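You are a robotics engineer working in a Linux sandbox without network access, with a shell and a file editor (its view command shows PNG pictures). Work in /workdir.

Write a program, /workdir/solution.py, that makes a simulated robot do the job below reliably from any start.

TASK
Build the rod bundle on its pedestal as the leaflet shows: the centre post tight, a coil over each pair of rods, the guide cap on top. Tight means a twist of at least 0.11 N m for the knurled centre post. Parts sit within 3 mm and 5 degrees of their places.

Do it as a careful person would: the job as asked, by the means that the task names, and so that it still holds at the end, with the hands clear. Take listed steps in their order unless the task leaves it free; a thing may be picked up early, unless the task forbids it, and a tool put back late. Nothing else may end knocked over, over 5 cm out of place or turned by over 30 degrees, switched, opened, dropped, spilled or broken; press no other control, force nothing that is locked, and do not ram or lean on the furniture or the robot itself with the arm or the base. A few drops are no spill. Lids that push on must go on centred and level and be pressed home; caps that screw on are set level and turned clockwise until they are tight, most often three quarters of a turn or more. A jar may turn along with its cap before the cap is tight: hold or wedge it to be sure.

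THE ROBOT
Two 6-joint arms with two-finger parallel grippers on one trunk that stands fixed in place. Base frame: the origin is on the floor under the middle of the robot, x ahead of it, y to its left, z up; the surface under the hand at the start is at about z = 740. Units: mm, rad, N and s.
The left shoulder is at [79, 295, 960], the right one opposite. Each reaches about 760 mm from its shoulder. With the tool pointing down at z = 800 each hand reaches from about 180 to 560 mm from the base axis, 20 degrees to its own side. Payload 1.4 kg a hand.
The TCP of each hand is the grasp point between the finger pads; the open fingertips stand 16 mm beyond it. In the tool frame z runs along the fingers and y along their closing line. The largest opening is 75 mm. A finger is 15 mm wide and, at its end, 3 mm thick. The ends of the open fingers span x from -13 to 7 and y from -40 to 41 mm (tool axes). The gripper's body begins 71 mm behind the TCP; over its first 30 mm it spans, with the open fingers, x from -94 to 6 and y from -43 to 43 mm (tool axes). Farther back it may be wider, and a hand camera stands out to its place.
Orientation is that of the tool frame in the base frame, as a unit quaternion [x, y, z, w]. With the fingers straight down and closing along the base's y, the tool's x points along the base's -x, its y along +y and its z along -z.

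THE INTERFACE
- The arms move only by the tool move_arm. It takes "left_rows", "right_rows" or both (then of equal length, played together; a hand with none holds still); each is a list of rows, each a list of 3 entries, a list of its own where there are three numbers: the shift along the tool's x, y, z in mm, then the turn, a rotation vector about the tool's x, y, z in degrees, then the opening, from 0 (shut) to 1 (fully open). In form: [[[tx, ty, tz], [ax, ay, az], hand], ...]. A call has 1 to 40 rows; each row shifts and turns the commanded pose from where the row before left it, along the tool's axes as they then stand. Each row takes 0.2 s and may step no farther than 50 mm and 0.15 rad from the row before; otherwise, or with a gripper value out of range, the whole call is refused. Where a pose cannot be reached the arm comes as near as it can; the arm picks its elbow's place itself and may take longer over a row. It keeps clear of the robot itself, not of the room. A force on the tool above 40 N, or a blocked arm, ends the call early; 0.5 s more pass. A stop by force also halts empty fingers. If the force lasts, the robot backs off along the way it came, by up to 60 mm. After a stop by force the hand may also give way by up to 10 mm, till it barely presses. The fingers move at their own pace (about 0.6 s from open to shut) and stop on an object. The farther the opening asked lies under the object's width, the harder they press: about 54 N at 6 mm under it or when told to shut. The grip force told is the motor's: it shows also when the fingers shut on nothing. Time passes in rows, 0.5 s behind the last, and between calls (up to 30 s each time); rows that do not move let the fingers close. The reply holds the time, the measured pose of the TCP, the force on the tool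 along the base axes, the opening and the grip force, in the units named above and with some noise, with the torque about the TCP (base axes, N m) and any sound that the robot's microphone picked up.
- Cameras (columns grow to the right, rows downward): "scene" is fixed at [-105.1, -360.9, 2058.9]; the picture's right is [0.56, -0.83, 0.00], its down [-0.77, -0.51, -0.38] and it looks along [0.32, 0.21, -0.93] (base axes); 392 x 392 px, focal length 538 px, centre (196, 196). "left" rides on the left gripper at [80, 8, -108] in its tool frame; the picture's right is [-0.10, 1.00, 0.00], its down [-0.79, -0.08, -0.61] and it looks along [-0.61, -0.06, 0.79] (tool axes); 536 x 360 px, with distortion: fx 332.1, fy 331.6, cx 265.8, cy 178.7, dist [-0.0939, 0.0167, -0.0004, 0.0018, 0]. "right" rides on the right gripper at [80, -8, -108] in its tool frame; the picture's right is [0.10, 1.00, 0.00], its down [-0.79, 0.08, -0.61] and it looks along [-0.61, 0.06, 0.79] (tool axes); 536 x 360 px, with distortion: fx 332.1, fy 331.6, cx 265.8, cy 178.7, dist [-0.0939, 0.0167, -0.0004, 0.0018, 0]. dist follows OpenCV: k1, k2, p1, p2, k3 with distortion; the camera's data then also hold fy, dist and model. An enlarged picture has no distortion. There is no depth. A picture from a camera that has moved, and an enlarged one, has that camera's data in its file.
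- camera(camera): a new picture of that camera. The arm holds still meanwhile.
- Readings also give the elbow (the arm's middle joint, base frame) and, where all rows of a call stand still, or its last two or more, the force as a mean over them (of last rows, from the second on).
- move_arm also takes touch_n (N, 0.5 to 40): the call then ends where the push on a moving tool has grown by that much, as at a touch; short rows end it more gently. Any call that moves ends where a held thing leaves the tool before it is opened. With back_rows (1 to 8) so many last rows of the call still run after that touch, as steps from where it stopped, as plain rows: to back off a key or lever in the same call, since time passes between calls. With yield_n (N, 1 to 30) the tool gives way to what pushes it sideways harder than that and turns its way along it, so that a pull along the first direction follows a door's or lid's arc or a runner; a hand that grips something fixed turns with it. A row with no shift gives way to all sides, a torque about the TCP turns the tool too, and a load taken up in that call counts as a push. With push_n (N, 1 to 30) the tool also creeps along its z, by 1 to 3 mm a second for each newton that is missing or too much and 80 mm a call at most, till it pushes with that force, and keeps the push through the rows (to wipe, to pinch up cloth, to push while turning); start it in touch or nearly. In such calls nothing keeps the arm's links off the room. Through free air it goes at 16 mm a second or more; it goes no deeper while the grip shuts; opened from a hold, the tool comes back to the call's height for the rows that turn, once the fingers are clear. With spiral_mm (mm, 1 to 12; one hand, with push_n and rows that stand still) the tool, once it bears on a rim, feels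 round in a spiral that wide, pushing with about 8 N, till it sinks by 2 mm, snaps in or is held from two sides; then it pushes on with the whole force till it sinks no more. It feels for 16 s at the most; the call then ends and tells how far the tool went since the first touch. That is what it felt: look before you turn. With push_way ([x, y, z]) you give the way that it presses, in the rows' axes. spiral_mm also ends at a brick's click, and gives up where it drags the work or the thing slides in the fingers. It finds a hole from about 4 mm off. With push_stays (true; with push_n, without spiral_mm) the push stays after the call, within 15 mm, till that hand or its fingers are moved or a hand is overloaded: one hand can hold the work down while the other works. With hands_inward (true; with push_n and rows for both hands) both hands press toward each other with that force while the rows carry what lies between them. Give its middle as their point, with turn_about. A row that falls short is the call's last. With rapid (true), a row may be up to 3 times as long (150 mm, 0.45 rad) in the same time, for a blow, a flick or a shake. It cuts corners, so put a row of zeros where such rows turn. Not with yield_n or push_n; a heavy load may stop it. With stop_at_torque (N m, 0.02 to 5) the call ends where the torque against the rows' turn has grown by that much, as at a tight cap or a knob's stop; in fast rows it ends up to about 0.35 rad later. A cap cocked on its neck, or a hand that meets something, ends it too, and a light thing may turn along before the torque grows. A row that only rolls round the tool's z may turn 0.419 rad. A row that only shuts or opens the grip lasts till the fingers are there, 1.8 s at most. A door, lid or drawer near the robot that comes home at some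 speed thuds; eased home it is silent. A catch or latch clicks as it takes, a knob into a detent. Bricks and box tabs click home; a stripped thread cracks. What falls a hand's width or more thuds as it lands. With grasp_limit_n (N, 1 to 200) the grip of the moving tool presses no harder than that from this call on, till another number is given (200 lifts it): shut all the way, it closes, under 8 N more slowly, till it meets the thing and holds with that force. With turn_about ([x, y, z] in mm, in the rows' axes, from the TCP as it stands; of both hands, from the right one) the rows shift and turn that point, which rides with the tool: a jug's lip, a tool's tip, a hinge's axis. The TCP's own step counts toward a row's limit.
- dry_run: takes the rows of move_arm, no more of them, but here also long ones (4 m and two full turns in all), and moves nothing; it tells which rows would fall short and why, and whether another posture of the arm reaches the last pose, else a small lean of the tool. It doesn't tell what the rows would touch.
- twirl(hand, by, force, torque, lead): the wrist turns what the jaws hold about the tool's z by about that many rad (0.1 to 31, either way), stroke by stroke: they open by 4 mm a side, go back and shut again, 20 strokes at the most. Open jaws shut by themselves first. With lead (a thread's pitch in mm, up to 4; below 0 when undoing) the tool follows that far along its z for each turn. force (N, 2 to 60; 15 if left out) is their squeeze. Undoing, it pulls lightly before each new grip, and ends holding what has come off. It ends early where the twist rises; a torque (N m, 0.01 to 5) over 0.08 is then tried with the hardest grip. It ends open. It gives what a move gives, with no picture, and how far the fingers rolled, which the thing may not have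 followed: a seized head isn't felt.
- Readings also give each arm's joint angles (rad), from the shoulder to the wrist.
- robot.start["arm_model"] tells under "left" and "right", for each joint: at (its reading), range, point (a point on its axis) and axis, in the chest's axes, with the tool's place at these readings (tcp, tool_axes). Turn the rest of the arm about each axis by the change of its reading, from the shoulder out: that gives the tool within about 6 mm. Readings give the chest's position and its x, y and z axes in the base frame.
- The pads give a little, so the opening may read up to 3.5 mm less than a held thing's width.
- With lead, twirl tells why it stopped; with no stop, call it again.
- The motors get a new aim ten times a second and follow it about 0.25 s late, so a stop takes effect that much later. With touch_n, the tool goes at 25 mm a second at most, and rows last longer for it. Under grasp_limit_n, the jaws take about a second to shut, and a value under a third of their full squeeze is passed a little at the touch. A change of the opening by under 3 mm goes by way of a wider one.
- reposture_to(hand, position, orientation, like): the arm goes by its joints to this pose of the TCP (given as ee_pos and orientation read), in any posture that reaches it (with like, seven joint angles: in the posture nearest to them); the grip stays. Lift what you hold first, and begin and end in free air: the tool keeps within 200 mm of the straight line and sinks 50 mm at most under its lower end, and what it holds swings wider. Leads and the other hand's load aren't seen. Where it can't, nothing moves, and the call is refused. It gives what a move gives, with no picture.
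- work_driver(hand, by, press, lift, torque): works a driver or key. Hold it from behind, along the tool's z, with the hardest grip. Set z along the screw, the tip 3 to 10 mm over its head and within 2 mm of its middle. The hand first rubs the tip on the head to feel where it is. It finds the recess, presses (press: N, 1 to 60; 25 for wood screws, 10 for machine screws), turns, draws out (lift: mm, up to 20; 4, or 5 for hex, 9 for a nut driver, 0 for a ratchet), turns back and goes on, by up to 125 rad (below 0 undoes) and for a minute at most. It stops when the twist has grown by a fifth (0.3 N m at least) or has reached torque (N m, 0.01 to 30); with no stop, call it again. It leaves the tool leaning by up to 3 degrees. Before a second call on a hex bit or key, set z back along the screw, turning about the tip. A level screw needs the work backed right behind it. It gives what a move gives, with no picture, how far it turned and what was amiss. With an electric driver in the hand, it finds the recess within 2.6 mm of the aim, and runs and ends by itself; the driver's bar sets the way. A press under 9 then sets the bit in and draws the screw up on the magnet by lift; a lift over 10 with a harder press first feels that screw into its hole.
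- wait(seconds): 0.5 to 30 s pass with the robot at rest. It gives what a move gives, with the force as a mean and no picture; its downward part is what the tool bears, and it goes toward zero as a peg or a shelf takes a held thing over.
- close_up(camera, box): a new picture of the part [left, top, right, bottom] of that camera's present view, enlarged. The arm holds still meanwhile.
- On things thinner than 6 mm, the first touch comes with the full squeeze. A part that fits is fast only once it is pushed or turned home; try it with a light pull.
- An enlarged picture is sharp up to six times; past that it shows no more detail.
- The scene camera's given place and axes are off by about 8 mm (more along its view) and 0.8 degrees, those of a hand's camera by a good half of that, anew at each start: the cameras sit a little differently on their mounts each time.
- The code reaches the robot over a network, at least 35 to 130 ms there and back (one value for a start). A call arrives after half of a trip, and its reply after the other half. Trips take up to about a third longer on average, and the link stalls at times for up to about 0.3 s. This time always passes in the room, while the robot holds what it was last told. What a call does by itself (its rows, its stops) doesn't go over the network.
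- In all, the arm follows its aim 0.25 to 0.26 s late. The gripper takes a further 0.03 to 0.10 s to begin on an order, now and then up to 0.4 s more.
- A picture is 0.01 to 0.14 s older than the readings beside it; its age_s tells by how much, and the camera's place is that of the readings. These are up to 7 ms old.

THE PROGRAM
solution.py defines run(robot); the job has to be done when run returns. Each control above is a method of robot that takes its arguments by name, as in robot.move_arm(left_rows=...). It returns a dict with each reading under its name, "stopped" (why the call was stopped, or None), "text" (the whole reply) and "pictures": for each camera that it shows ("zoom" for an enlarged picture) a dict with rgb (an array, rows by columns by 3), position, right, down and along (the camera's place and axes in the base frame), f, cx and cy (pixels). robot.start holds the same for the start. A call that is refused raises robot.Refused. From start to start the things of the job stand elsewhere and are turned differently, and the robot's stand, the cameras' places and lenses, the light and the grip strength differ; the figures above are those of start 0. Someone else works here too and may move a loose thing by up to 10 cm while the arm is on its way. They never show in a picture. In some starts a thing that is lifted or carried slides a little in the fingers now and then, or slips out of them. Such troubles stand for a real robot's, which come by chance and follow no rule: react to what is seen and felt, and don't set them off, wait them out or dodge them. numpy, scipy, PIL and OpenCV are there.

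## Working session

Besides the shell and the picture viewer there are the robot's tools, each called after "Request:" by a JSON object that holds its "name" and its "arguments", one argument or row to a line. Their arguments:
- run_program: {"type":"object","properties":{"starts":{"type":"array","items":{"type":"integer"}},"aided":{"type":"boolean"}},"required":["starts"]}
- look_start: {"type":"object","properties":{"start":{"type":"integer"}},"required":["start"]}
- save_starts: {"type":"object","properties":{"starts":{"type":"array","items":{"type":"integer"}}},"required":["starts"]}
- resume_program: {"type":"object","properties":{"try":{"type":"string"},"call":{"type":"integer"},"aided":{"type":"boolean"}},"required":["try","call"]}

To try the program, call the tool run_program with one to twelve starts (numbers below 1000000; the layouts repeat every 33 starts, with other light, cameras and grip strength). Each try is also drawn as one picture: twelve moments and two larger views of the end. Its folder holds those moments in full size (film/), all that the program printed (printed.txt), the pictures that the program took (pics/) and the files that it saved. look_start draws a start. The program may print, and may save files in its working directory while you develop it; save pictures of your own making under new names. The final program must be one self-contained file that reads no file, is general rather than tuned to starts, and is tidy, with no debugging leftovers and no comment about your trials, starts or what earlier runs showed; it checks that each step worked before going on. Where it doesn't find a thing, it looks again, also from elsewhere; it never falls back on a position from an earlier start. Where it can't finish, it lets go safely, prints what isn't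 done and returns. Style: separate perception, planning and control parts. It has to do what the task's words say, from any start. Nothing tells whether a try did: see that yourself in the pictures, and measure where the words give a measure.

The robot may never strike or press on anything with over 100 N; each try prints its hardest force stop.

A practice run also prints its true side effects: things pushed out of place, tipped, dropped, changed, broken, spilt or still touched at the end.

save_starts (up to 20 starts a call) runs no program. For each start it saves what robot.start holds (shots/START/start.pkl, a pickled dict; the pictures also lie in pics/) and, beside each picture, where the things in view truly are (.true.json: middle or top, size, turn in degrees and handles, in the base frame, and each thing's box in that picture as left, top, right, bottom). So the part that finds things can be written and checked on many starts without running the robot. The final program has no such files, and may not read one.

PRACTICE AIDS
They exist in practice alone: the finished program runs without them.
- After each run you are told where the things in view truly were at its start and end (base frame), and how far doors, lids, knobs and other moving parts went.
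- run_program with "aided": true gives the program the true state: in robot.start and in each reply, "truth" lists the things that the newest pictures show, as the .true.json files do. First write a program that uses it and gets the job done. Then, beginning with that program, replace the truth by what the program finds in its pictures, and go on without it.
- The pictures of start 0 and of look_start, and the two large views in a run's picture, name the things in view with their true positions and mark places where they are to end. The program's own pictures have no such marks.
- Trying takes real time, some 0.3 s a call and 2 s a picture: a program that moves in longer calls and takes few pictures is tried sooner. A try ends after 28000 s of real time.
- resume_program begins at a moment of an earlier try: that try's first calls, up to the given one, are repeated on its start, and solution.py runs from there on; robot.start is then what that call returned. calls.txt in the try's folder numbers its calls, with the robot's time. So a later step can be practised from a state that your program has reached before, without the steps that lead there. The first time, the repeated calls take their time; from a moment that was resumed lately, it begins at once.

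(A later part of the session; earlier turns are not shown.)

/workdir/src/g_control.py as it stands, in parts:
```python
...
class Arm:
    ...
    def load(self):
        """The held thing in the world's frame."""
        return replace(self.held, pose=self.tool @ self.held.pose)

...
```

```bash
cd /workdir && ls runs/027_start58 | head -50; cat dev/show.py dev/tr.py dev/lib.py dev/sub.py; grep -v " see: " runs/027_start58/printed.txt | cut -c1-170 | sed -n 1,20p
```

```text
calls.txt
film
film.png
job_183.pkl
job_266.pkl
job_288.pkl
job_315.pkl
job_330.pkl
job_349.pkl
job_367.pkl
job_385.pkl
job_53.pkl
job_74.pkl
log.pkl
notes.pkl
pics
printed.txt
solution.py
exec(open('/workdir/dev/lib.py').read())
N=loads(open(sys.argv[1]+'/notes.pkl','rb').read())
if len(sys.argv)>2:
    lo,hi=map(int,sys.argv[2].split('-')); N=[n for n in N if lo<=n[1]<=hi]
if len(sys.argv)>3: N=[n for n in N if n[0] in sys.argv[3].split(',')]
sheet([label(draw(v,th,1.),f'{n} {tag} {th.score if th else 0:.2f}') for tag,n,v,th,*_ in N[:12]],3)
import pickle,sys,numpy as np
start,log=pickle.load(open(sys.argv[1]+'/log.pkl','rb')); name=sys.argv[2]; off=int(sys.argv[3]) if len(sys.argv)>3 else 0
for i,(n,k,r) in enumerate(log):
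    if 'truth' in r:
        T=r['truth']
        if isinstance(T,dict): T=[t for v in T.values() for t in (v['things'] if isinstance(v,dict) else v)]
        out=[f"{np.round(t['centre'],1)} y{t['yaw']} t{t.get('tilt')}" for t in T if name in t['name']]
        if out: print(off+i+1,round(r.get('t',0)),' | '.join(out))
import glob,pickle,sys,time,os,json
for _f in sorted(glob.glob('/workdir/src/*.py')): exec(compile(open(_f).read(),_f,'exec'))
np.set_printoptions(precision=2,suppress=True,linewidth=220)
def draw(v,th,sc=1.5,gam=.7,im=None):
    if im is None:
        im=cv2.resize((255*(np.clip(v.image,0,255)/255.)**gam).astype('uint8'),None,fx=sc,fy=sc,interpolation=cv2.INTER_CUBIC)
        cs,_=cv2.findContours(cv2.resize(v.hidden,None,fx=sc,fy=sc,interpolation=cv2.INTER_NEAREST),cv2.RETR_LIST,cv2.CHAIN_APPROX_NONE); cv2.drawContours(im,cs,-1,(90,90,255),1)
    if th is None: return im
    E=visible_edges(v,th.shape,th.pose)
    if len(E)==0: return im
    q,n,w=match_edges(v,th.pose,E,3); p=v.project(apply(th.pose,E[:,:3])); e=((q-p)*n).sum(1)
    for p,e,w in zip(p,e,w): cv2.circle(im,tuple(int(x) for x in (p+.5)*sc),1,(0,255,0) if abs(e)<1.2 and w>.3 else (255,0,0),-1)
    return im
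def label(im,t,at=(4,14)): cv2.putText(im,t,at,cv2.FONT_HERSHEY_SIMPLEX,.45,(255,255,0),1); return im
def sheet(ims,cols,out='v/a.png'):
    h=max(i.shape[0] for i in ims);w=max(i.shape[1] for i in ims); W=np.zeros((h*((len(ims)+cols-1)//cols),w*cols,3),'uint8')
    for j,i in enumerate(ims): W[j//cols*h:j//cols*h+i.shape[0],j%cols*w:j%cols*w+i.shape[1]]=i
    cv2.imwrite(out,W[:,:,::-1])
def learn(make,p,data,rounds=4,fixed=(),sig=1.):
    """make(p,D)->shape; data: dicts v,th(prior). shared dimensions"""
    names=list(p)
    for rnd in range(rounds):
        H=np.diag([1e9 if n in fixed else sig**-2 for n in names]);b=np.zeros(len(p))
        for D in data:
            v=D['v']; M=make(p,D); th=fit_edges(v,Thing(M,D['th'].pose,D['cov'])); D['th']=th; T=th.pose; c=apply(inverse(T),v.eye)
            E0=M.edges(c); Ev=visible_edges(v,M,T)
            if len(Ev)<12: continue
            vis=(abs(E0[:,None,:3]-Ev[None,:,:3]).sum(2)<1e-9).any(1)
            q,n,w=match_edges(v,T,E0[vis],5 if rnd<rounds-2 else 3)
            res=lambda T,E:((q-v.project(apply(T,E[vis][:,:3])))*n).sum(1)
            e=res(T,E0); Es=[make({**p,k:p[k]+1e-4},D).edges(c) for k in names]
            if any(len(E)!=len(E0) for E in Es): continue
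            Jp=np.array([(res(T,E)-e)/1e-4 for E in Es]).T; Jt=np.array([(res(T@twist(1e-5*x),E0)-e)/1e-5 for x in np.eye(6)]).T
            W=np.sqrt(w/(1+(e/(3 if rnd<rounds-2 else 1.2))**2)**2); Jp*=W[:,None];Jt*=W[:,None];e=e*W
            K=np.linalg.solve(Jt.T@Jt+np.linalg.inv(D['cov']),Jt.T@Jp); H+=Jp.T@Jp-Jp.T@Jt@K; b-=Jp.T@e-K.T@(Jt.T@e)
        p={k:p[k]+x for k,x in zip(names,np.linalg.solve(H,b))}
    print({k:round(float(x),2) for k,x in p.items()},'score',np.mean([D['th'].score for D in data]).round(3)); return p
def sub(cls):
    def make(p,D=None):
        s=cls.__new__(cls); s.__dict__.update(p); s.__init__(); return s
    return make
def reading_pose(r,side): return pose(Rotation.from_quat(r[side+'_orientation']).as_matrix(),r[side+'_ee_pos'])
exec(open('/workdir/dev/hooks.py').read())
def sub(p,*pairs):
    s=open(p).read()
    for a,b in pairs:
        assert s.count(a)==1,(p,a,s.count(a))
        s=s.replace(a,b)
    open(p,'w').write(s)
def between(p,a,b,new):
    s=open(p).read(); i=s.index(a); j=s.index(b,i) if b else len(s)
    open(p,'w').write(s[:i]+new+s[j:])
[12 17s] fingers: 1.00 [ 2.6  1.  -8.7]
[24 34s] fingers: 0.92 [ 1.9  3.1 -5.4]
[38 54s] calibrated: right 12 pedestal [539.5 -62.2 756. ] tilt 0.0 sc 1.00/0
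[53 74s] calibrated: left 19 pedestal [538.5 -59.8 756. ] tilt 0.0 sc 1.00/0
checkpoint 53
[53 74s] stock: pedestal [538.5 -59.8 756. ] tilt 0.0 sc 1.00/0
[53 74s] stock: leaflet [792.  -60.5 873.4] tilt 0.0 sc 0.00/0
[53 74s] stock: rack [560.1 140.5 747.9] tilt 0.9 sc 0.88/84
[53 74s] stock: collar [ 391.7 -220.3  774.5] tilt 1.8 sc 0.90/275
[53 74s] stock: post [ 516.7 -418.7  755.9] tilt 90.6 sc 0.79/98
[53 74s] stock: cap [ 587.3 -333.1  767.1] tilt 0.4 sc 0.93/245
[53 74s] stock: coil [395.1  17.9 760.5] tilt 2.7 sc 1.00/60
[53 74s] stock: coil [366.8 263.3 762.1] tilt 0.3 sc 0.99/75
[53 74s] stock: coil [447.4 100.2 763.3] tilt 1.0 sc 1.00/60
[53 74s] stock: coil [590.2 378.9 762.4] tilt 0.6 sc 1.00/76
[56 82s] inspect: collar [ 392.6 -222.8  771.6] tilt 0.7 sc 0.82/233
[56 82s] inspect: collar [ 392.6 -222.8  771.6] tilt 0.7 sc 0.82/233
[56 82s] inspect: collar [ 392.6 -222.8  771.6] tilt 0.7 sc 0.82/233
[58 86s] inspect1: collar [ 393.  -222.1  771.9] tilt 0.5 sc 0.91/254
[58 86s] inspect2: collar [ 393.  -222.1  771.9] tilt 0.5 sc 0.91/254
```

```bash
cd /workdir && grep -v " see: " runs/027_start58/printed.txt | cut -c1-170 | awk '/checkpoint 183/{f=1} f' | sed -n 1,130p
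```

```text
checkpoint 183
[185 320s] inspect: rack [557.1 148.3 748.7] tilt 0.2 sc 0.80/60
[185 320s] inspect: rack [557.1 148.3 748.7] tilt 0.2 sc 0.80/60
[185 320s] grasp: right cost 9.6 w 7/23 pitch 40 h 64 rod [542.3  89.  801.6] tilt 0.0 sc 0.00/0
[187 324s] above: rod [540.2  93.3 800.9] tilt 1.4 sc 0.71/68 [-2.1  5.8 -0.6  1.4 -0.  -0. ]
[191 329s] closed: 0.67 6.30 [ 0.7 -0.6  0.2  0.2 -0.1  0.1]
[193 332s] place: rod [566.9 -70.  786.2] 8 5.66
[195 338s] held: rod [565.  -68.9 892.3] tilt 7.0 sc 0.96/45 [-0.8  0.7 -0.9 -0.3 -5.9  2.2]
[196 339s] place: rod [566.9 -70.  786.2] 8 4.95
[198 340s] held: rod [566.1 -72.6 892.7] tilt 2.5 sc 0.98/46 [ 0.1  0.1  0.1  0.  -1.3 -0.1]
[199 343s] peck: [-1.5 -1.1 -8.6] [1.7 0.4 2.6]
[200 344s] sink: [ 3.7  1.1 11.6] 8.00 [1.8 0.9 4.6]
[204 348s] confirm: rod [566.2 -70.6 846.1] tilt 1.0 sc 0.28/22 [ 0.1 -0.  -0.   0.2 -0.4 -0. ] 0.22 True
[207 352s] confirm: rod [566.1 -69.8 846.3] tilt 0.6 sc 0.40/34 [-0.2  0.   0.1 -0.5 -0.2 -0. ] 0.22 True
[209 356s] confirm: rod [565.7 -71.  846.1] tilt 1.4 sc 0.21/15 [-0.1 -0.  -0.1  0.6 -0.7  0. ] 0.22 True
[211 359s] confirm: rod [566.8 -70.  846.1] tilt 0.2 sc 0.34/25 [-0.   0.2 -0.  -0.2  0.3 -0. ] 0.22 True
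[213 361s] confirm: rod [566.3 -70.1 846.2] tilt 0.5 sc 0.17/13 [-0.1  0.1  0.1 -0.1 -0.1 -0. ] 0.22 True
[216 369s] confirm: rod [565.9 -70.8 846.1] tilt 1.2 sc 0.14/10 [-0.  -0.   0.   0.4 -0.5 -0. ] 0.22 True
Setback: the rod isn't in its place
[219 376s] search: 
[221 378s] search: 
[223 380s] search: 
[225 383s] search: 
[227 385s] search: 
[229 389s] search: 
[231 391s] search: 
[233 394s] search: 
[236 399s] search: 
[239 408s] inspect: rack [565.4 146.7 751.4] tilt 1.4 sc 0.70/58
[239 408s] inspect: rack [555.1 149.  756.5] tilt 0.1 sc 1.00/83
[239 408s] grasp: right cost 12.5 w 7/31 pitch 50 h 64 rod [531.9 166.6 809.5] tilt 0.0 sc 0.00/0
[241 414s] above: rod [528.3 170.8 808.8] tilt 2.6 sc 0.97/83 [-2.5  6.8 -0.7  2.4 -1.1  0. ]
[246 421s] closed: 4.52 6.80 [-0.7  6.1  0.1 -1.5  0.3  0.7]
[248 423s] place: rod [566.9 -70.  786.2] 8 9.51
[251 430s] held: rod [570.3 -66.4 910.7] tilt 3.1 sc 0.88/45 [ 1.9  0.8 -0.1 -0.   1.   0.4]
[252 433s] peck: [-0.1 -0.4  0.2] [5.3 0.1 6.2]
[253 433s] held: rod [565.6 -71.4 864.6] tilt 0.3 sc 0.96/49 [ 0.6  0.1  0.   0.   0.5 -0.2]
[253 433s] miss: [-0.4 -1.3  0. ] 0.14
[254 436s] peck: [0.4 0.1 0.1] [ 2.4 -0.1  5.7]
[255 436s] held: rod [565.2 -69.9 863.5] tilt 0.9 sc 1.00/38 [ 0.  0. -0.  0. -0. -0.]
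[255 436s] miss: [-0.5 -2.6  0. ] 0.23
[256 438s] peck: [ 1.1  0.1 -1.4] [ 1.  -1.5  5. ]
[257 438s] held: rod [565.6 -69.4 862. ] tilt 0.9 sc 1.00/38 [ 0.1 -0.  -0.  -0.  -0.2  0.1]
[257 438s] miss: [-0.8 -4.6  0. ] 0.57
[258 440s] peck: [ 1.   1.  -3.3] [-0.4 -0.9  5.4]
[259 441s] more: [ 1.2  1.1 -4.3] [-0.5 -1.8  6.6]
[260 441s] held: rod [566.1 -68.3 859. ] tilt 1.0 sc 1.00/36 [ 0.  -0.  -0.  -0.  -0.   0.1]
[260 441s] miss: [-1.3 -8.1  0. ] 0.37
[261 444s] peck: [ 2.3  4.9 -8. ] [ 4.8 -1.1  5.1]
[262 445s] sink: [ 3.1  6.6 11.5] 8.00 [ 3.6 -2.9  4.7]
[266 448s] confirm: rod [566.7 -71.6 845.8] tilt 1.5 sc 0.93/69 [ 0.4 -0.1 -0.3  1.1 -0.1 -0. ] 0.22 False
checkpoint 266
[268 455s] grasp: left cost 15.1 w 7/31 pitch 50 h 64 rod [529.5 204.5 809.6] tilt 0.0 sc 0.96/74
[270 460s] above: rod [529.8 202.2 809. ] tilt 0.5 sc 0.70/35 [-0.1 -2.2 -0.6  0.1  0.4  0. ]
[275 466s] closed: 1.10 5.70 [-1.2 -6.7 -0.4  1.   0.1  0.1]
[277 469s] place: rod [548.  -88.3 785.9] 8 11.80
[280 478s] held: rod [550.2 -81.6 888.4] tilt 1.4 sc 0.85/45 [ 1.9 -0.2  0.1 -0.   2.1 -0.1]
[281 481s] peck: [-0.9 -6.3 -1.3] [1.2 0.5 4.1]
[282 481s] held: rod [546.7 -94.9 864. ] tilt 0.6 sc 0.95/36 [ 0.  -0.1 -0.1 -0.  -0.   0.1]
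[282 481s] miss: [-3.3 -5.2  0. ] 0.67
[283 483s] peck: [ 3.8  0.  -6. ] [ 4.5 -5.1  1.8]
[284 484s] sink: [ 4.2 -0.5 12.6] 8.00 [-0.6  0.2  1.3]
[288 488s] confirm: rod [546.9 -90.  846.1] tilt 1.4 sc 0.89/66 [-0.1 -0.7  0.2  0.6 -0.6 -0. ] 0.22 False
checkpoint 288
[288 488s] grasp: left cost 12.3 w 7/31 pitch 50 h 64 rod [529.5 204.5 809.6] tilt 0.0 sc 0.00/0
[291 495s] above: rod [533.6 208.6 807.7] tilt 2.8 sc 0.30/25 [ 1.2  3.7 -1.8 -0.3  2.8  0. ]
Setback: the rod isn't where it was
[293 499s] search: 
[295 504s] search: 
[298 512s] inspect: rack [495.1 140.4 756.8] tilt 0.2 sc 1.00/84
[298 512s] grasp: right cost 12.8 w 7/31 pitch 30 h 82 rod [473.3 121.3 809.7] tilt 0.0 sc 0.00/0
[300 516s] above: rod [471.  121.4 808.7] tilt 0.8 sc 0.94/72 [-2.   1.  -0.9  0.8 -0.3  0. ]
[305 522s] closed: 1.30 6.60 [-1.1 -1.  -0.6  0.2 -0.1  0.1]
[307 525s] place: rod [567.2 -50.4 786.3] 8 10.19
[309 530s] held: rod [567.4 -51.7 892.7] tilt 2.3 sc 0.97/36 [-1.4  0.3 -0.5 -0.1 -1.6  0.4]
[310 532s] peck: [ 0.3 -0.9 -7. ] [-8.  -4.9 -2.5]
[311 534s] sink: [ 0.9 -0.6  9.8] 8.00 [3.4 1.6 0.4]
[315 538s] confirm: rod [566.  -51.1 846.2] tilt 1.3 sc 0.81/46 [-0.  -0.1 -0.1  0.1 -0.8  0. ] 0.22 False
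checkpoint 315
[315 538s] grasp: right cost 10.4 w 7/31 pitch 40 h 64 rod [517.5  83.6 809.8] tilt 0.0 sc 0.00/0
[317 545s] above: rod [515.1  83.6 808.5] tilt 0.2 sc 0.91/78 [-2.5  0.2 -1.4  0.1  0.  -0. ]
[320 549s] closed: 1.59 6.60 [ 0.7  0.2  2.7 -0.1  0.1 -0. ]
[322 551s] place: rod [528.4 -87.9 785.8] 8 10.40
[324 558s] held: rod [530.1 -87.3 894.2] tilt 4.7 sc 1.00/47 [-1.5  0.1 -0.1 -0.2 -3.5  1. ]
[325 560s] peck: [ 1.2  0.3 -8.2] [-0.1  0.6  0.7]
[326 561s] sink: [ 2.2 -0.3  9.7] 8.00 [0.1 0.4 2.1]
[330 564s] confirm: rod [527.2 -89.  845.6] tilt 1.3 sc 0.81/68 [ 0.  -0.6 -0.1  0.  -0.8 -0. ] 0.22 True
checkpoint 330
[332 570s] grasp: left cost 8.4 w 7/31 pitch 40 h 64 rod [472.8 197.3 809.7] tilt 0.0 sc 0.00/0
[334 573s] above: rod [469.1 198.1 807.8] tilt 1.8 sc 0.91/83 [-2.3 -0.6 -1.9 -1.3 -1.2 -0. ]
[339 579s] closed: 1.79 6.60 [-1.2  1.1  0.1  0.  -0.  -0.1]
[341 581s] place: rod [548.9 -31.5 786.3] 8 5.97
[343 588s] held: rod [550.7 -29.8 891.8] tilt 1.0 sc 1.00/51 [-0.3 -0.  -0.3  0.1 -0.4 -0.5]
[344 591s] peck: [-0.1 -1.7 -8.4] [ 5.4 -3.2  1.1]
[345 592s] sink: [ 0.2 -2.4  8.9] 8.00 [ 3.6 -2.8  1.4]
[349 595s] confirm: rod [547.9 -30.4 845.9] tilt 1.5 sc 0.83/77 [ 0.3  0.4 -0.4 -1.1 -1.   0. ] 0.22 True
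checkpoint 349
[349 595s] grasp: left cost 8.5 w 7/31 pitch 40 h 64 rod [517.  159.6 809.8] tilt 0.0 sc 0.00/0
[352 602s] above: rod [514.2 159.4 807.6] tilt 1.0 sc 0.78/66 [-2.9 -1.2 -2.3 -1.   0.1 -0. ]
[355 606s] closed: 1.57 6.60 [-1.1  0.4  0.1 -0.  -0.3 -0.1]
[357 609s] place: rod [510.1 -69.  785.8] 8 5.84
[359 617s] held: rod [510.2 -71.1 896.1] tilt 2.4 sc 1.00/51 [-1.   0.  -0.4  0.  -1.5 -0.2]
[360 619s] peck: [-2.1 -2.7 -1.1] [ 4.  -2.8  6. ]
[361 619s] held: rod [508.9 -70.5 863.3] tilt 0.3 sc 0.86/32 [ 0.   0.  -0.1  0.  -0.  -0.1]
[361 619s] miss: [-2.1  0.7  0. ] 1.03
[362 622s] peck: [ 3.3 -2.2 -5.1] [ 2.5 -2.7  0.7]
[363 623s] sink: [ 3.7 -2.9 11.7] 8.00 [-5.   3.6  1.1]
[367 626s] confirm: rod [509.2 -68.3 845.6] tilt 1.2 sc 0.82/69 [ 0.2  0.3 -0.1 -0.9 -0.7  0. ] 0.22 True
checkpoint 367
[367 626s] grasp: left cost 11.1 w 7/31 pitch 40 h 64 rod [517.3 121.6 809.8] tilt 0.0 sc 0.00/0
[370 633s] above: rod [513.6 120.7 808.4] tilt 2.7 sc 0.91/75 [-0.8 -0.9 -1.4  0.  -2.7 -0. ]
[373 637s] closed: 0.67 6.30 [ 0.5  1.1 -0.4 -0.4  0.3  0. ]
[375 639s] place: rod [529.4 -31.2 786.2] 8 8.90
[377 646s] held: rod [529.3 -35.1 896.3] tilt 1.2 sc 0.98/50 [ 0.2  0.  -0.2  0.  -0.1 -0.2]
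[378 648s] peck: [ 0.6  2.5 -0.4] [ 2.2 -3.5  6.9]
[379 648s] held: rod [530.8 -28.6 863.7] tilt 0.1 sc 0.95/35 [ 0.1  0.1  0.2  0.  -0.1 -0.2]
[379 648s] miss: [1.1 3.2 0. ] 0.33
[380 650s] peck: [  2.6  -0.2 -10.7] [ 5.  -3.8  2.4]
[381 652s] sink: [3.3 0.  6.6] 8.00 [ 6.7 -5.   2.6]
[385 655s] confirm: rod [527.7 -31.2 845.7] tilt 1.5 sc 0.88/75 [-0.1  0.1 -0.5 -0.3 -1.1  0. ] 0.22 True
checkpoint 385
[388 661s] inspect: rod [672.9 107.7 746.2] tilt 83.0 sc 0.65/69
[390 664s] inspect1: rod [673.  107.5 746.3] tilt 84.4 sc 0.63/84
[390 664s] inspect2: rod [673.  107.5 746.3] tilt 84.4 sc 0.63/84
[390 664s] push: left 30.42 [-0.3 -1.   0. ] 60.00 [ 0.5 -0.1 -0.8] [-0.5 -0.8 -0.3]
[398 678s] pushed: [-1.2 -2.7 -0.9] [-2.4  0.8  1. ]
Setback: the rod had to be pushed clear
[402 683s] search: 
[404 686s] search: 
[406 688s] inspect: rod [647.3  82.5 746.9] tilt 92.1 sc 0.59/64
```

```bash
cd /workdir && python dev/show.py runs/027_start58 183-216 inspect,above,held,confirm && python - <<'E'
import pickle,numpy as np
start,log=pickle.load(open('runs/027_start58/log.pkl','rb'))
r=log[186][2]
T=r['truth']
print(type(T), (list(T.keys()) if isinstance(T,dict) else len(T)))
if isinstance(T,dict): T=[t for v in T.values() for t in (v['things'] if isinstance(v,dict) else v)]
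for t in T: print(t)
E
```

```text
<class 'list'> 16
{'name': 'rod collar', 'centre': [530.0, -60.0, 805.0], 'size': [88.0, 88.0, 65.0], 'yaw': -1.0, 'tilt': 0, 'foot_top_z': [773.0, 838.0]}
{'name': 'blue-tipped rod', 'centre': [519.0, 206.0, 810.0], 'size': [8.0, 8.0, 120.0], 'yaw': -86.0, 'tilt': 0, 'foot_top_z': [750.0, 870.0]}
{'name': 'blue-tipped rod', 'centre': [521.0, 168.0, 810.0], 'size': [8.0, 8.0, 120.0], 'yaw': -86.0, 'tilt': 0, 'foot_top_z': [750.0, 870.0]}
{'name': 'blue-tipped rod', 'centre': [524.0, 130.0, 810.0], 'size': [8.0, 8.0, 120.0], 'yaw': -86.0, 'tilt': 0, 'foot_top_z': [750.0, 870.0]}
{'name': 'blue-tipped rod', 'centre': [528.0, 91.0, 810.0], 'size': [8.0, 8.0, 120.0], 'yaw': -83.0, 'tilt': 2, 'foot_top_z': [750.0, 870.0]}
{'name': 'blue-tipped rod', 'centre': [562.0, 209.0, 810.0], 'size': [8.0, 8.0, 120.0], 'yaw': -86.0, 'tilt': 0, 'foot_top_z': [750.0, 870.0]}
{'name': 'blue-tipped rod', 'centre': [565.0, 171.0, 810.0], 'size': [8.0, 8.0, 120.0], 'yaw': -86.0, 'tilt': 0, 'foot_top_z': [750.0, 870.0]}
{'name': 'blue-tipped rod', 'centre': [568.0, 133.0, 810.0], 'size': [8.0, 8.0, 120.0], 'yaw': -86.0, 'tilt': 0, 'foot_top_z': [750.0, 870.0]}
{'name': 'blue-tipped rod', 'centre': [570.0, 95.0, 810.0], 'size': [8.0, 8.0, 120.0], 'yaw': -86.0, 'tilt': 0, 'foot_top_z': [750.0, 870.0]}
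{'name': 'tied copper coil', 'centre': [360.0, 265.0, 757.0], 'size': [20.0, 39.0, 34.0], 'yaw': -105.0, 'tilt': 0, 'foot_top_z': [740.0, 774.0]}
{'name': 'tied copper coil', 'centre': [583.0, 382.0, 757.0], 'size': [20.0, 39.0, 34.0], 'yaw': 74.0, 'tilt': 0, 'foot_top_z': [740.0, 774.0]}
{'name': 'tied copper coil', 'centre': [388.0, 16.0, 757.0], 'size': [20.0, 39.0, 34.0], 'yaw': 18.0, 'tilt': 0, 'foot_top_z': [740.0, 774.0]}
{'name': 'tied copper coil', 'centre': [438.0, 100.0, 765.0], 'size': [20.0, 39.0, 34.0], 'yaw': 97.0, 'tilt': 0, 'foot_top_z': [748.0, 782.0]}
{'name': 'guide cap', 'centre': [580.0, -331.0, 765.0], 'size': [78.0, 78.0, 34.0], 'yaw': 140.0, 'tilt': 0, 'foot_top_z': [748.0, 782.0]}
{'name': 'knurled centre post', 'centre': [530.0, -60.0, 858.0], 'size': [22.0, 22.0, 64.0], 'yaw': -46.0, 'tilt': 0, 'foot_top_z': [826.0, 890.0]}
{'name': 'rod board', 'centre': [517.0, 148.0, 753.0], 'size': [200.0, 170.0, 26.0], 'yaw': -86.0, 'tilt': 0, 'foot_top_z': [740.0, 766.0]}
```

View /workdir/v/a.png

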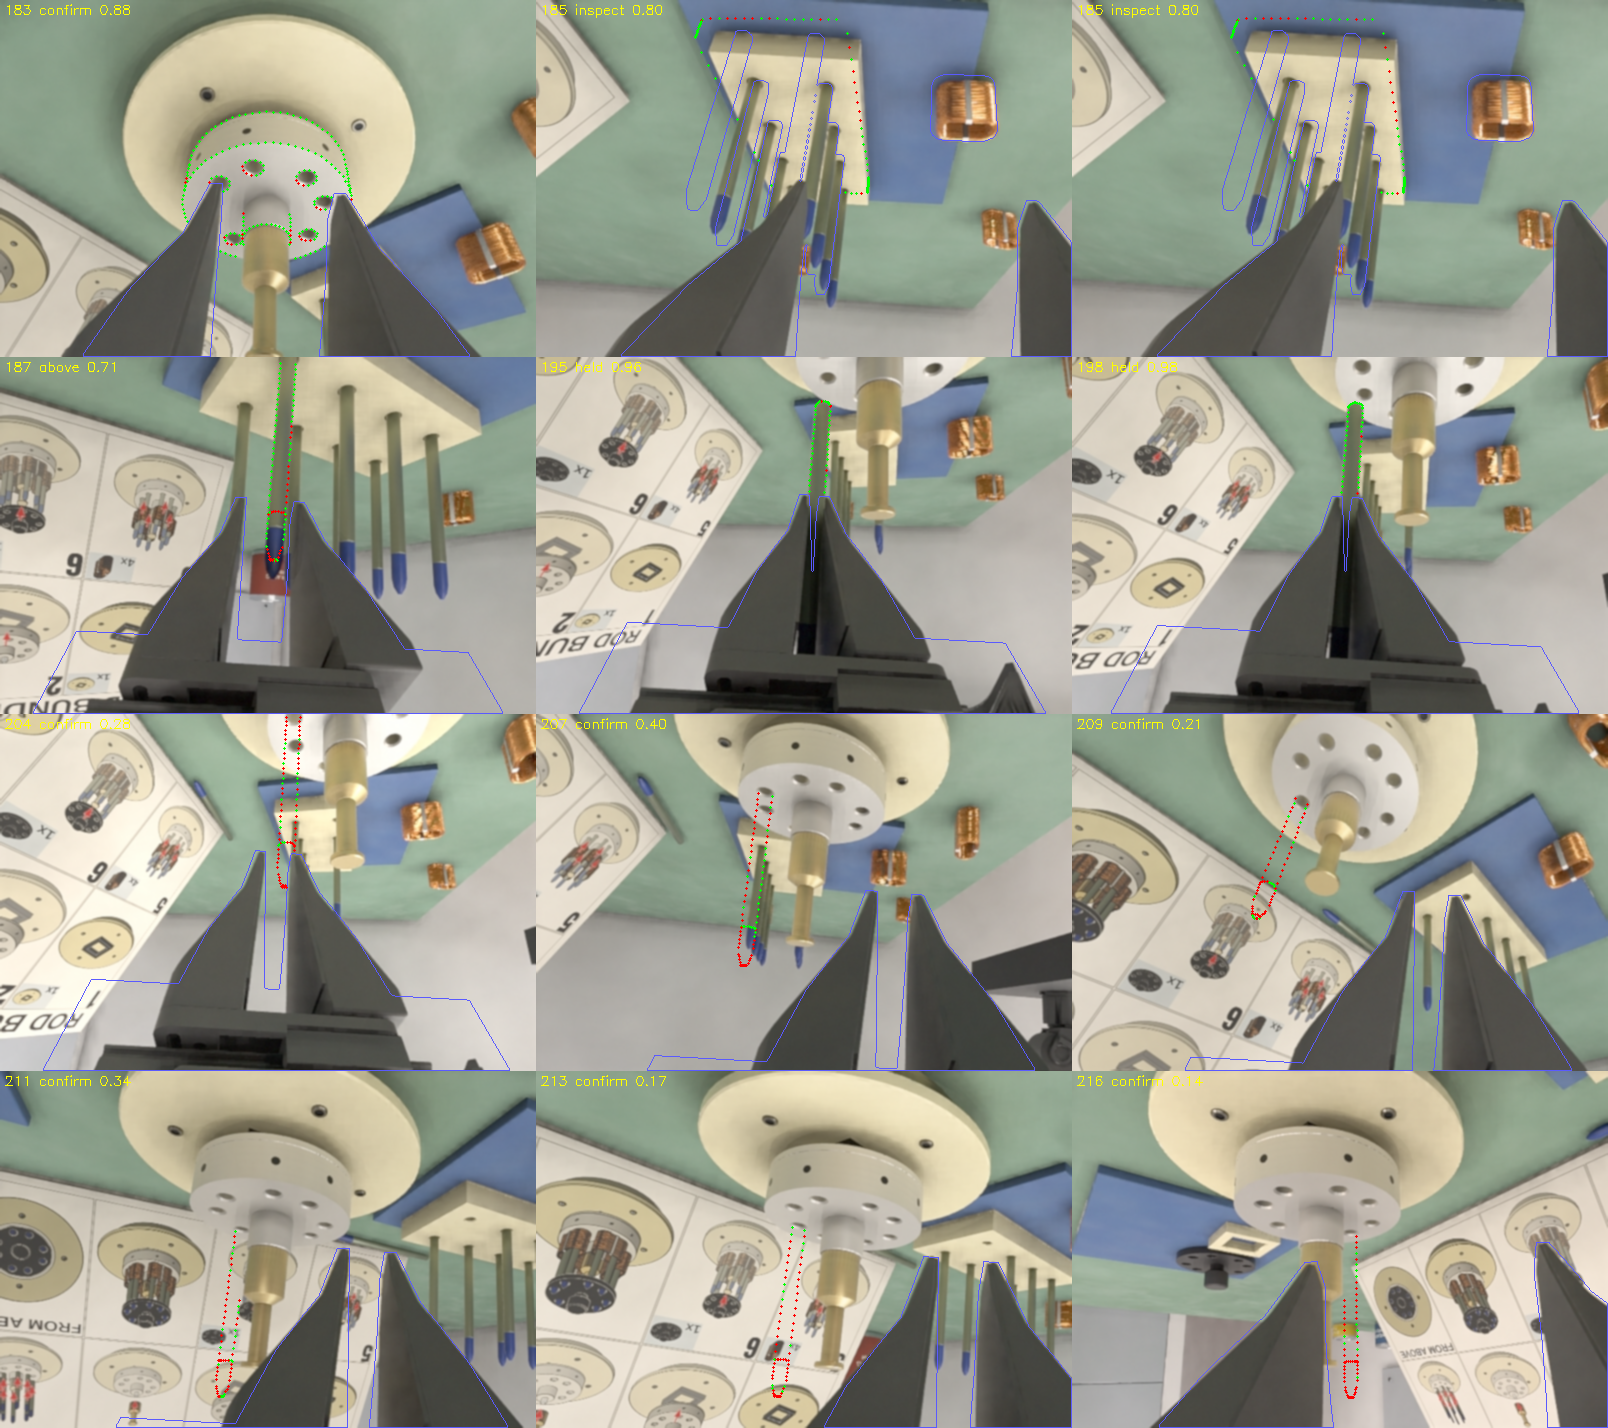

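```bash
cd /workdir && python dev/tr.py runs/027_start58 "rod board" | awk '{k=$3$4$5$6$7; if(k!=p) print; p=k}'; python dev/show.py runs/027_start58 239-283 inspect,above,held,confirm; sed -n 236,292p runs/027_start58/calls.txt | cut -c1-150 | head -5
```

```text
1 1 [517. 148. 753.] y-86.0 t0
246 421 [501. 156. 753.] y-98.0 t0
247 422 [501. 157. 753.] y-98.0 t0
248 423 [486. 147. 753.] y-99.0 t0
249 425 [485. 145. 753.] y-99.0 t0
269 460 [465. 129. 753.] y-92.0 t0
275 466 [465. 132. 753.] y-91.0 t0
277 469 [463. 131. 753.] y-91.0 t0
292 499 [457. 141. 753.] y-89.0 t0
320 549 [455. 141. 753.] y-90.0 t0
373 637 [455. 140. 753.] y-90.0 t0
236 399.0 s close_up
237 403.1 s move_arm
238 408.1 s move_arm
239 408.3 s close_up
240 414.2 s move_arm
```

View /workdir/v/a.png

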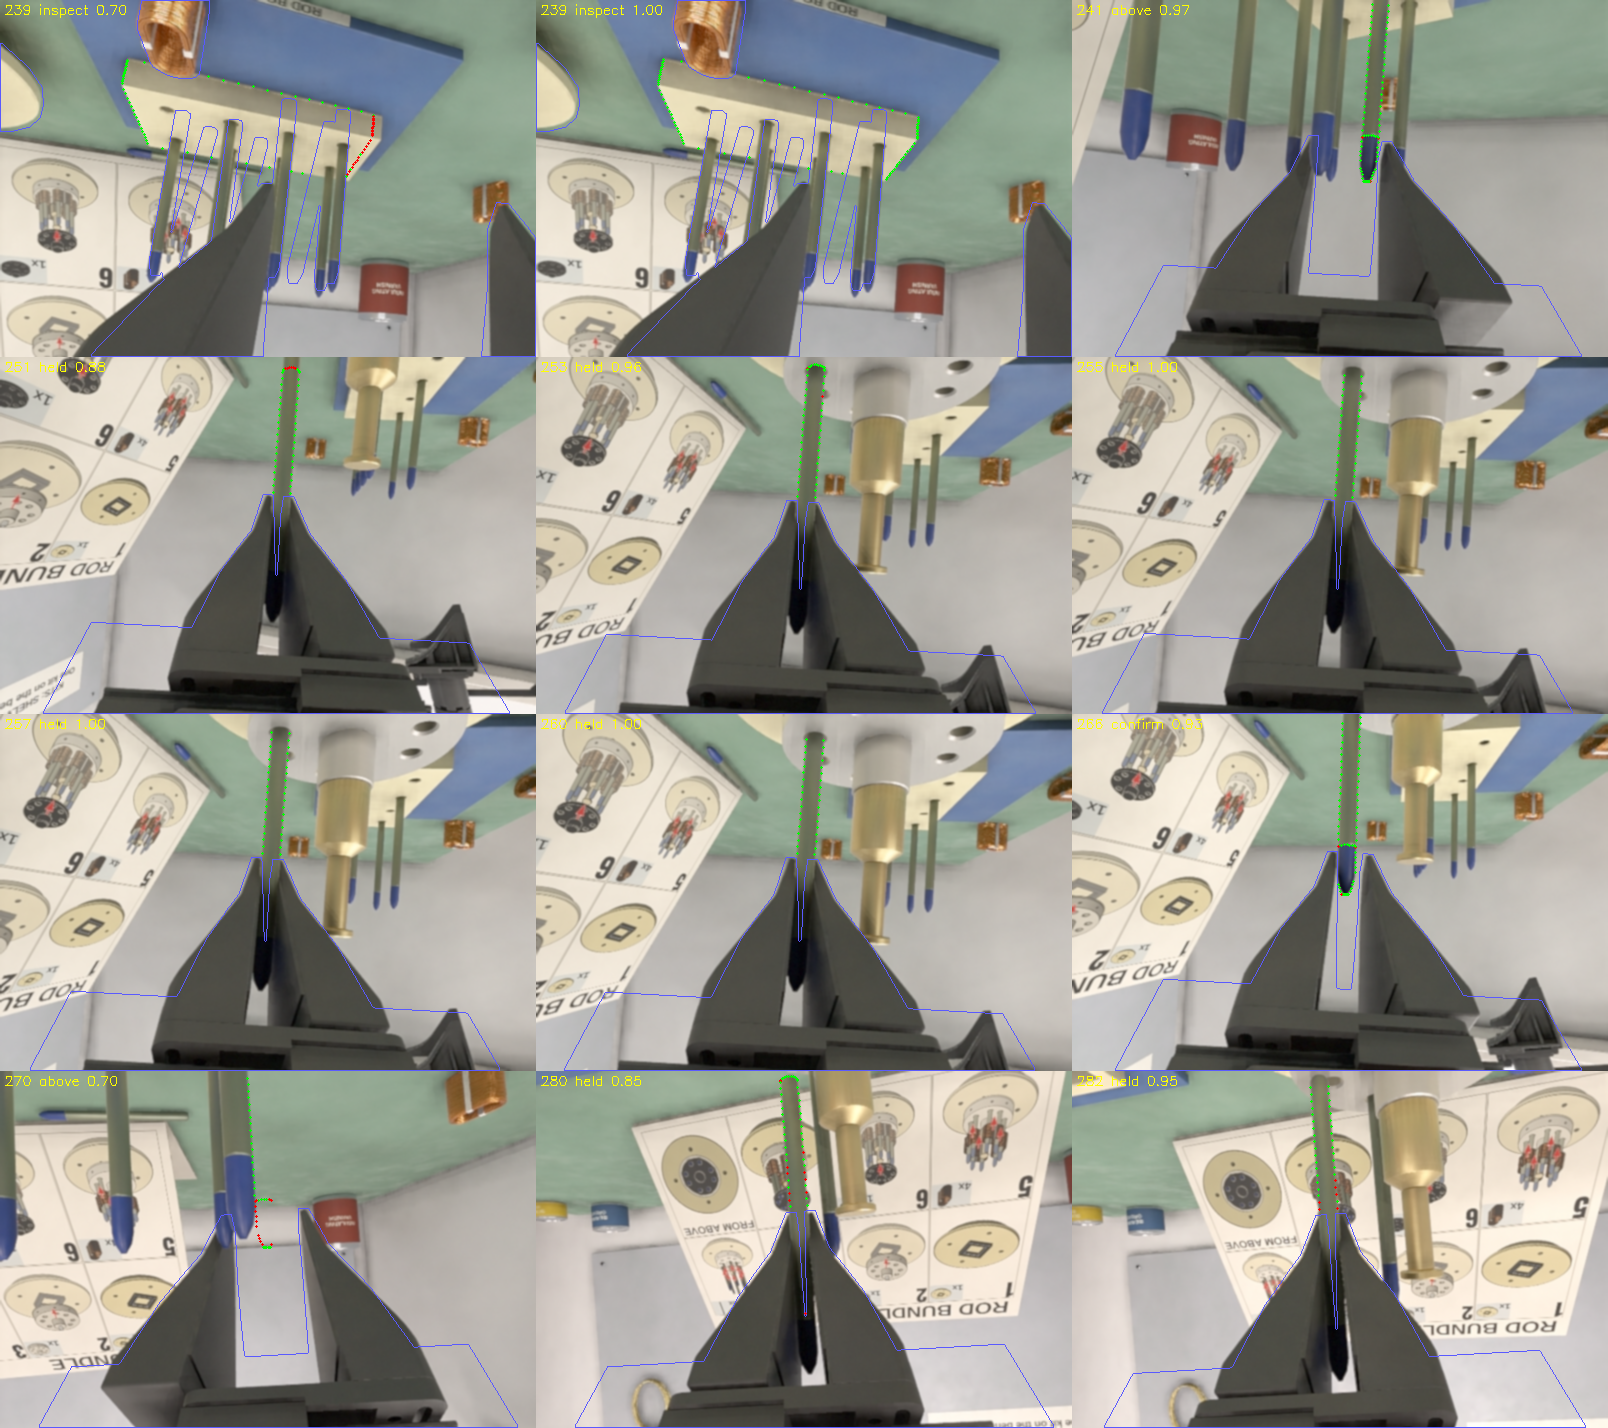

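```bash
cd /workdir && tail -n 3 runs/027_start58/printed.txt; tail -n 2 runs/02[46]*/printed.txt | cut -c1-200; grep -v " see: " runs/027_start58/printed.txt | cut -c1-150 | awk '/checkpoint 385/{f=1} f' | grep -v search; ls runs/027_start58/film
```

```text
    raise Unfinished(reason)
<run_path>.Unfinished: the rod had to be pushed clear
real 1286 sim 862.1 calls 498 {'move_arm': 1051, 'close_up': 132}
==> runs/024_start29/printed.txt <==
AttributeError: 'NoneType' object has no attribute 'middle'
real 410 sim 824.3 calls 480 {'move_arm': 310, 'close_up': 52}

==> runs/026_start18/printed.txt <==
<run_path>.Unfinished: the rod is out of the fingers' reach
real 513 sim 300.8 calls 167 {'move_arm': 395, 'close_up': 58}

==> runs/026_start25/printed.txt <==
<run_path>.Unfinished: the rod isn't where it was
real 850 sim 571.8 calls 340 {'move_arm': 683, 'close_up': 102}
checkpoint 385
[388 661s] inspect: rod [672.9 107.7 746.2] tilt 83.0 sc 0.65/69
[390 664s] inspect1: rod [673.  107.5 746.3] tilt 84.4 sc 0.63/84
[390 664s] inspect2: rod [673.  107.5 746.3] tilt 84.4 sc 0.63/84
[390 664s] push: left 30.42 [-0.3 -1.   0. ] 60.00 [ 0.5 -0.1 -0.8] [-0.5 -0.8 -0.3]
[398 678s] pushed: [-1.2 -2.7 -0.9] [-2.4  0.8  1. ]
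Setback: the rod had to be pushed clear
[406 688s] inspect: rod [647.3  82.5 746.9] tilt 92.1 sc 0.59/64
[408 692s] inspect1: rod [650.6  80.4 743. ] tilt 89.4 sc 0.63/136
[408 692s] inspect2: rod [650.6  80.4 743. ] tilt 89.4 sc 0.63/136
[408 692s] push: left -8.45 [-0.7  0.7  0. ] 60.00 [ 0.5 -0.3 -0.8] [-0.2 -1.   0.3]
[416 705s] pushed: [-2.  -0.  -1.3] [ 5.1 -1.2 -1.7]
Setback: the rod had to be pushed clear
[424 724s] inspect: rod [568.4 109.5 758.1] tilt 99.2 sc 0.63/17
[426 729s] inspect1: rod [610.3 122.4 738.6] tilt 85.6 sc 0.67/64
[426 729s] inspect2: rod [610.3 122.4 738.6] tilt 85.6 sc 0.67/64
[426 729s] push: left -3.93 [-0.3  1.   0. ] 60.00 [ 0.3 -0.4 -0.9] [-0.8 -0.6 -0. ]
[434 746s] pushed: [-2.   2.2 -3.2] [ 4.1 -1.3 -1.2]
Setback: the rod had to be pushed clear
[442 758s] inspect: rod [587.7 128.  742.6] tilt 89.5 sc 0.86/74
[442 758s] push: left -11.53 [0.3 1.  0. ] 60.00 [ 0.3 -0.  -1. ] [ 0.2  1.  -0. ]
[448 772s] pushed: [ 0.1  3.5 -1.2] [ 8.9 -3.3 -1.4]
Setback: the rod had to be pushed clear
[458 788s] inspect: rod [603.1 132.9 746.5] tilt 87.0 sc 0.80/82
[460 791s] inspect1: rod [603.1 132.9 745.7] tilt 87.1 sc 0.71/121
[460 791s] inspect2: rod [603.1 132.9 745.7] tilt 87.1 sc 0.71/121
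[460 791s] push: left -6.89 [0.3 1.  0. ] 60.00 [ 0.5 -0.1 -0.9] [-0.2 -1.  -0. ]
[468 807s] pushed: [ 0.9 -1.   0. ] [-5.9  0.4  1.1]
Setback: the rod had to be pushed clear
[476 823s] inspect: rod [626.  142.6 742.5] tilt 89.7 sc 0.81/74
[478 826s] inspect1: rod [626.3 141.6 741.6] tilt 89.5 sc 0.41/77
[478 826s] inspect2: rod [626.3 141.6 741.6] tilt 89.5 sc 0.41/77
Setback: the rod isn't where it was
[486 838s] inspect: rod [624.3 145.2 744.1] tilt 90.0 sc 0.78/79
[488 842s] inspect1: rod [624.5 145.1 743.9] tilt 90.0 sc 0.76/99
[488 842s] inspect2: rod [624.5 145.1 743.9] tilt 90.0 sc 0.76/99
[488 842s] push: left -16.61 [-0.7  0.7  0. ] 60.00 [ 0.5  0.1 -0.9] [-0.2  1.  -0. ]
[496 859s] pushed: [-0.9  0.8 -0.8] [ 4.2 -2.5 -0.8]
Setback: the rod had to be pushed clear
Traceback (most recent call last):
  File "solution.py", line 2592, in run
    rest(job)
    ~~~~^^^^^
  File "solution.py", line 2582, in rest
    job.persist(job.screw_on if shape is POST else job.fit,seat); checkpoint(job)
    ~~~~~~~~~~~^^^^^^^^^^^^^^^^^^^^^^^^^^^^^^^^^^^^^^^^^^^^^^^^^
  File "solution.py", line 2463, in persist
    raise Unfinished(reason)
<run_path>.Unfinished: the rod had to be pushed clear
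real 1286 sim 862.1 calls 498 {'move_arm': 1051, 'close_up': 132}
00_0s.png
01_41s.png
02_64s.png
03_107s.png
04_143s.png
05_204s.png
06_260s.png
07_361s.png
08_448s.png
09_623s.png
10_737s.png
11_862s.png
```

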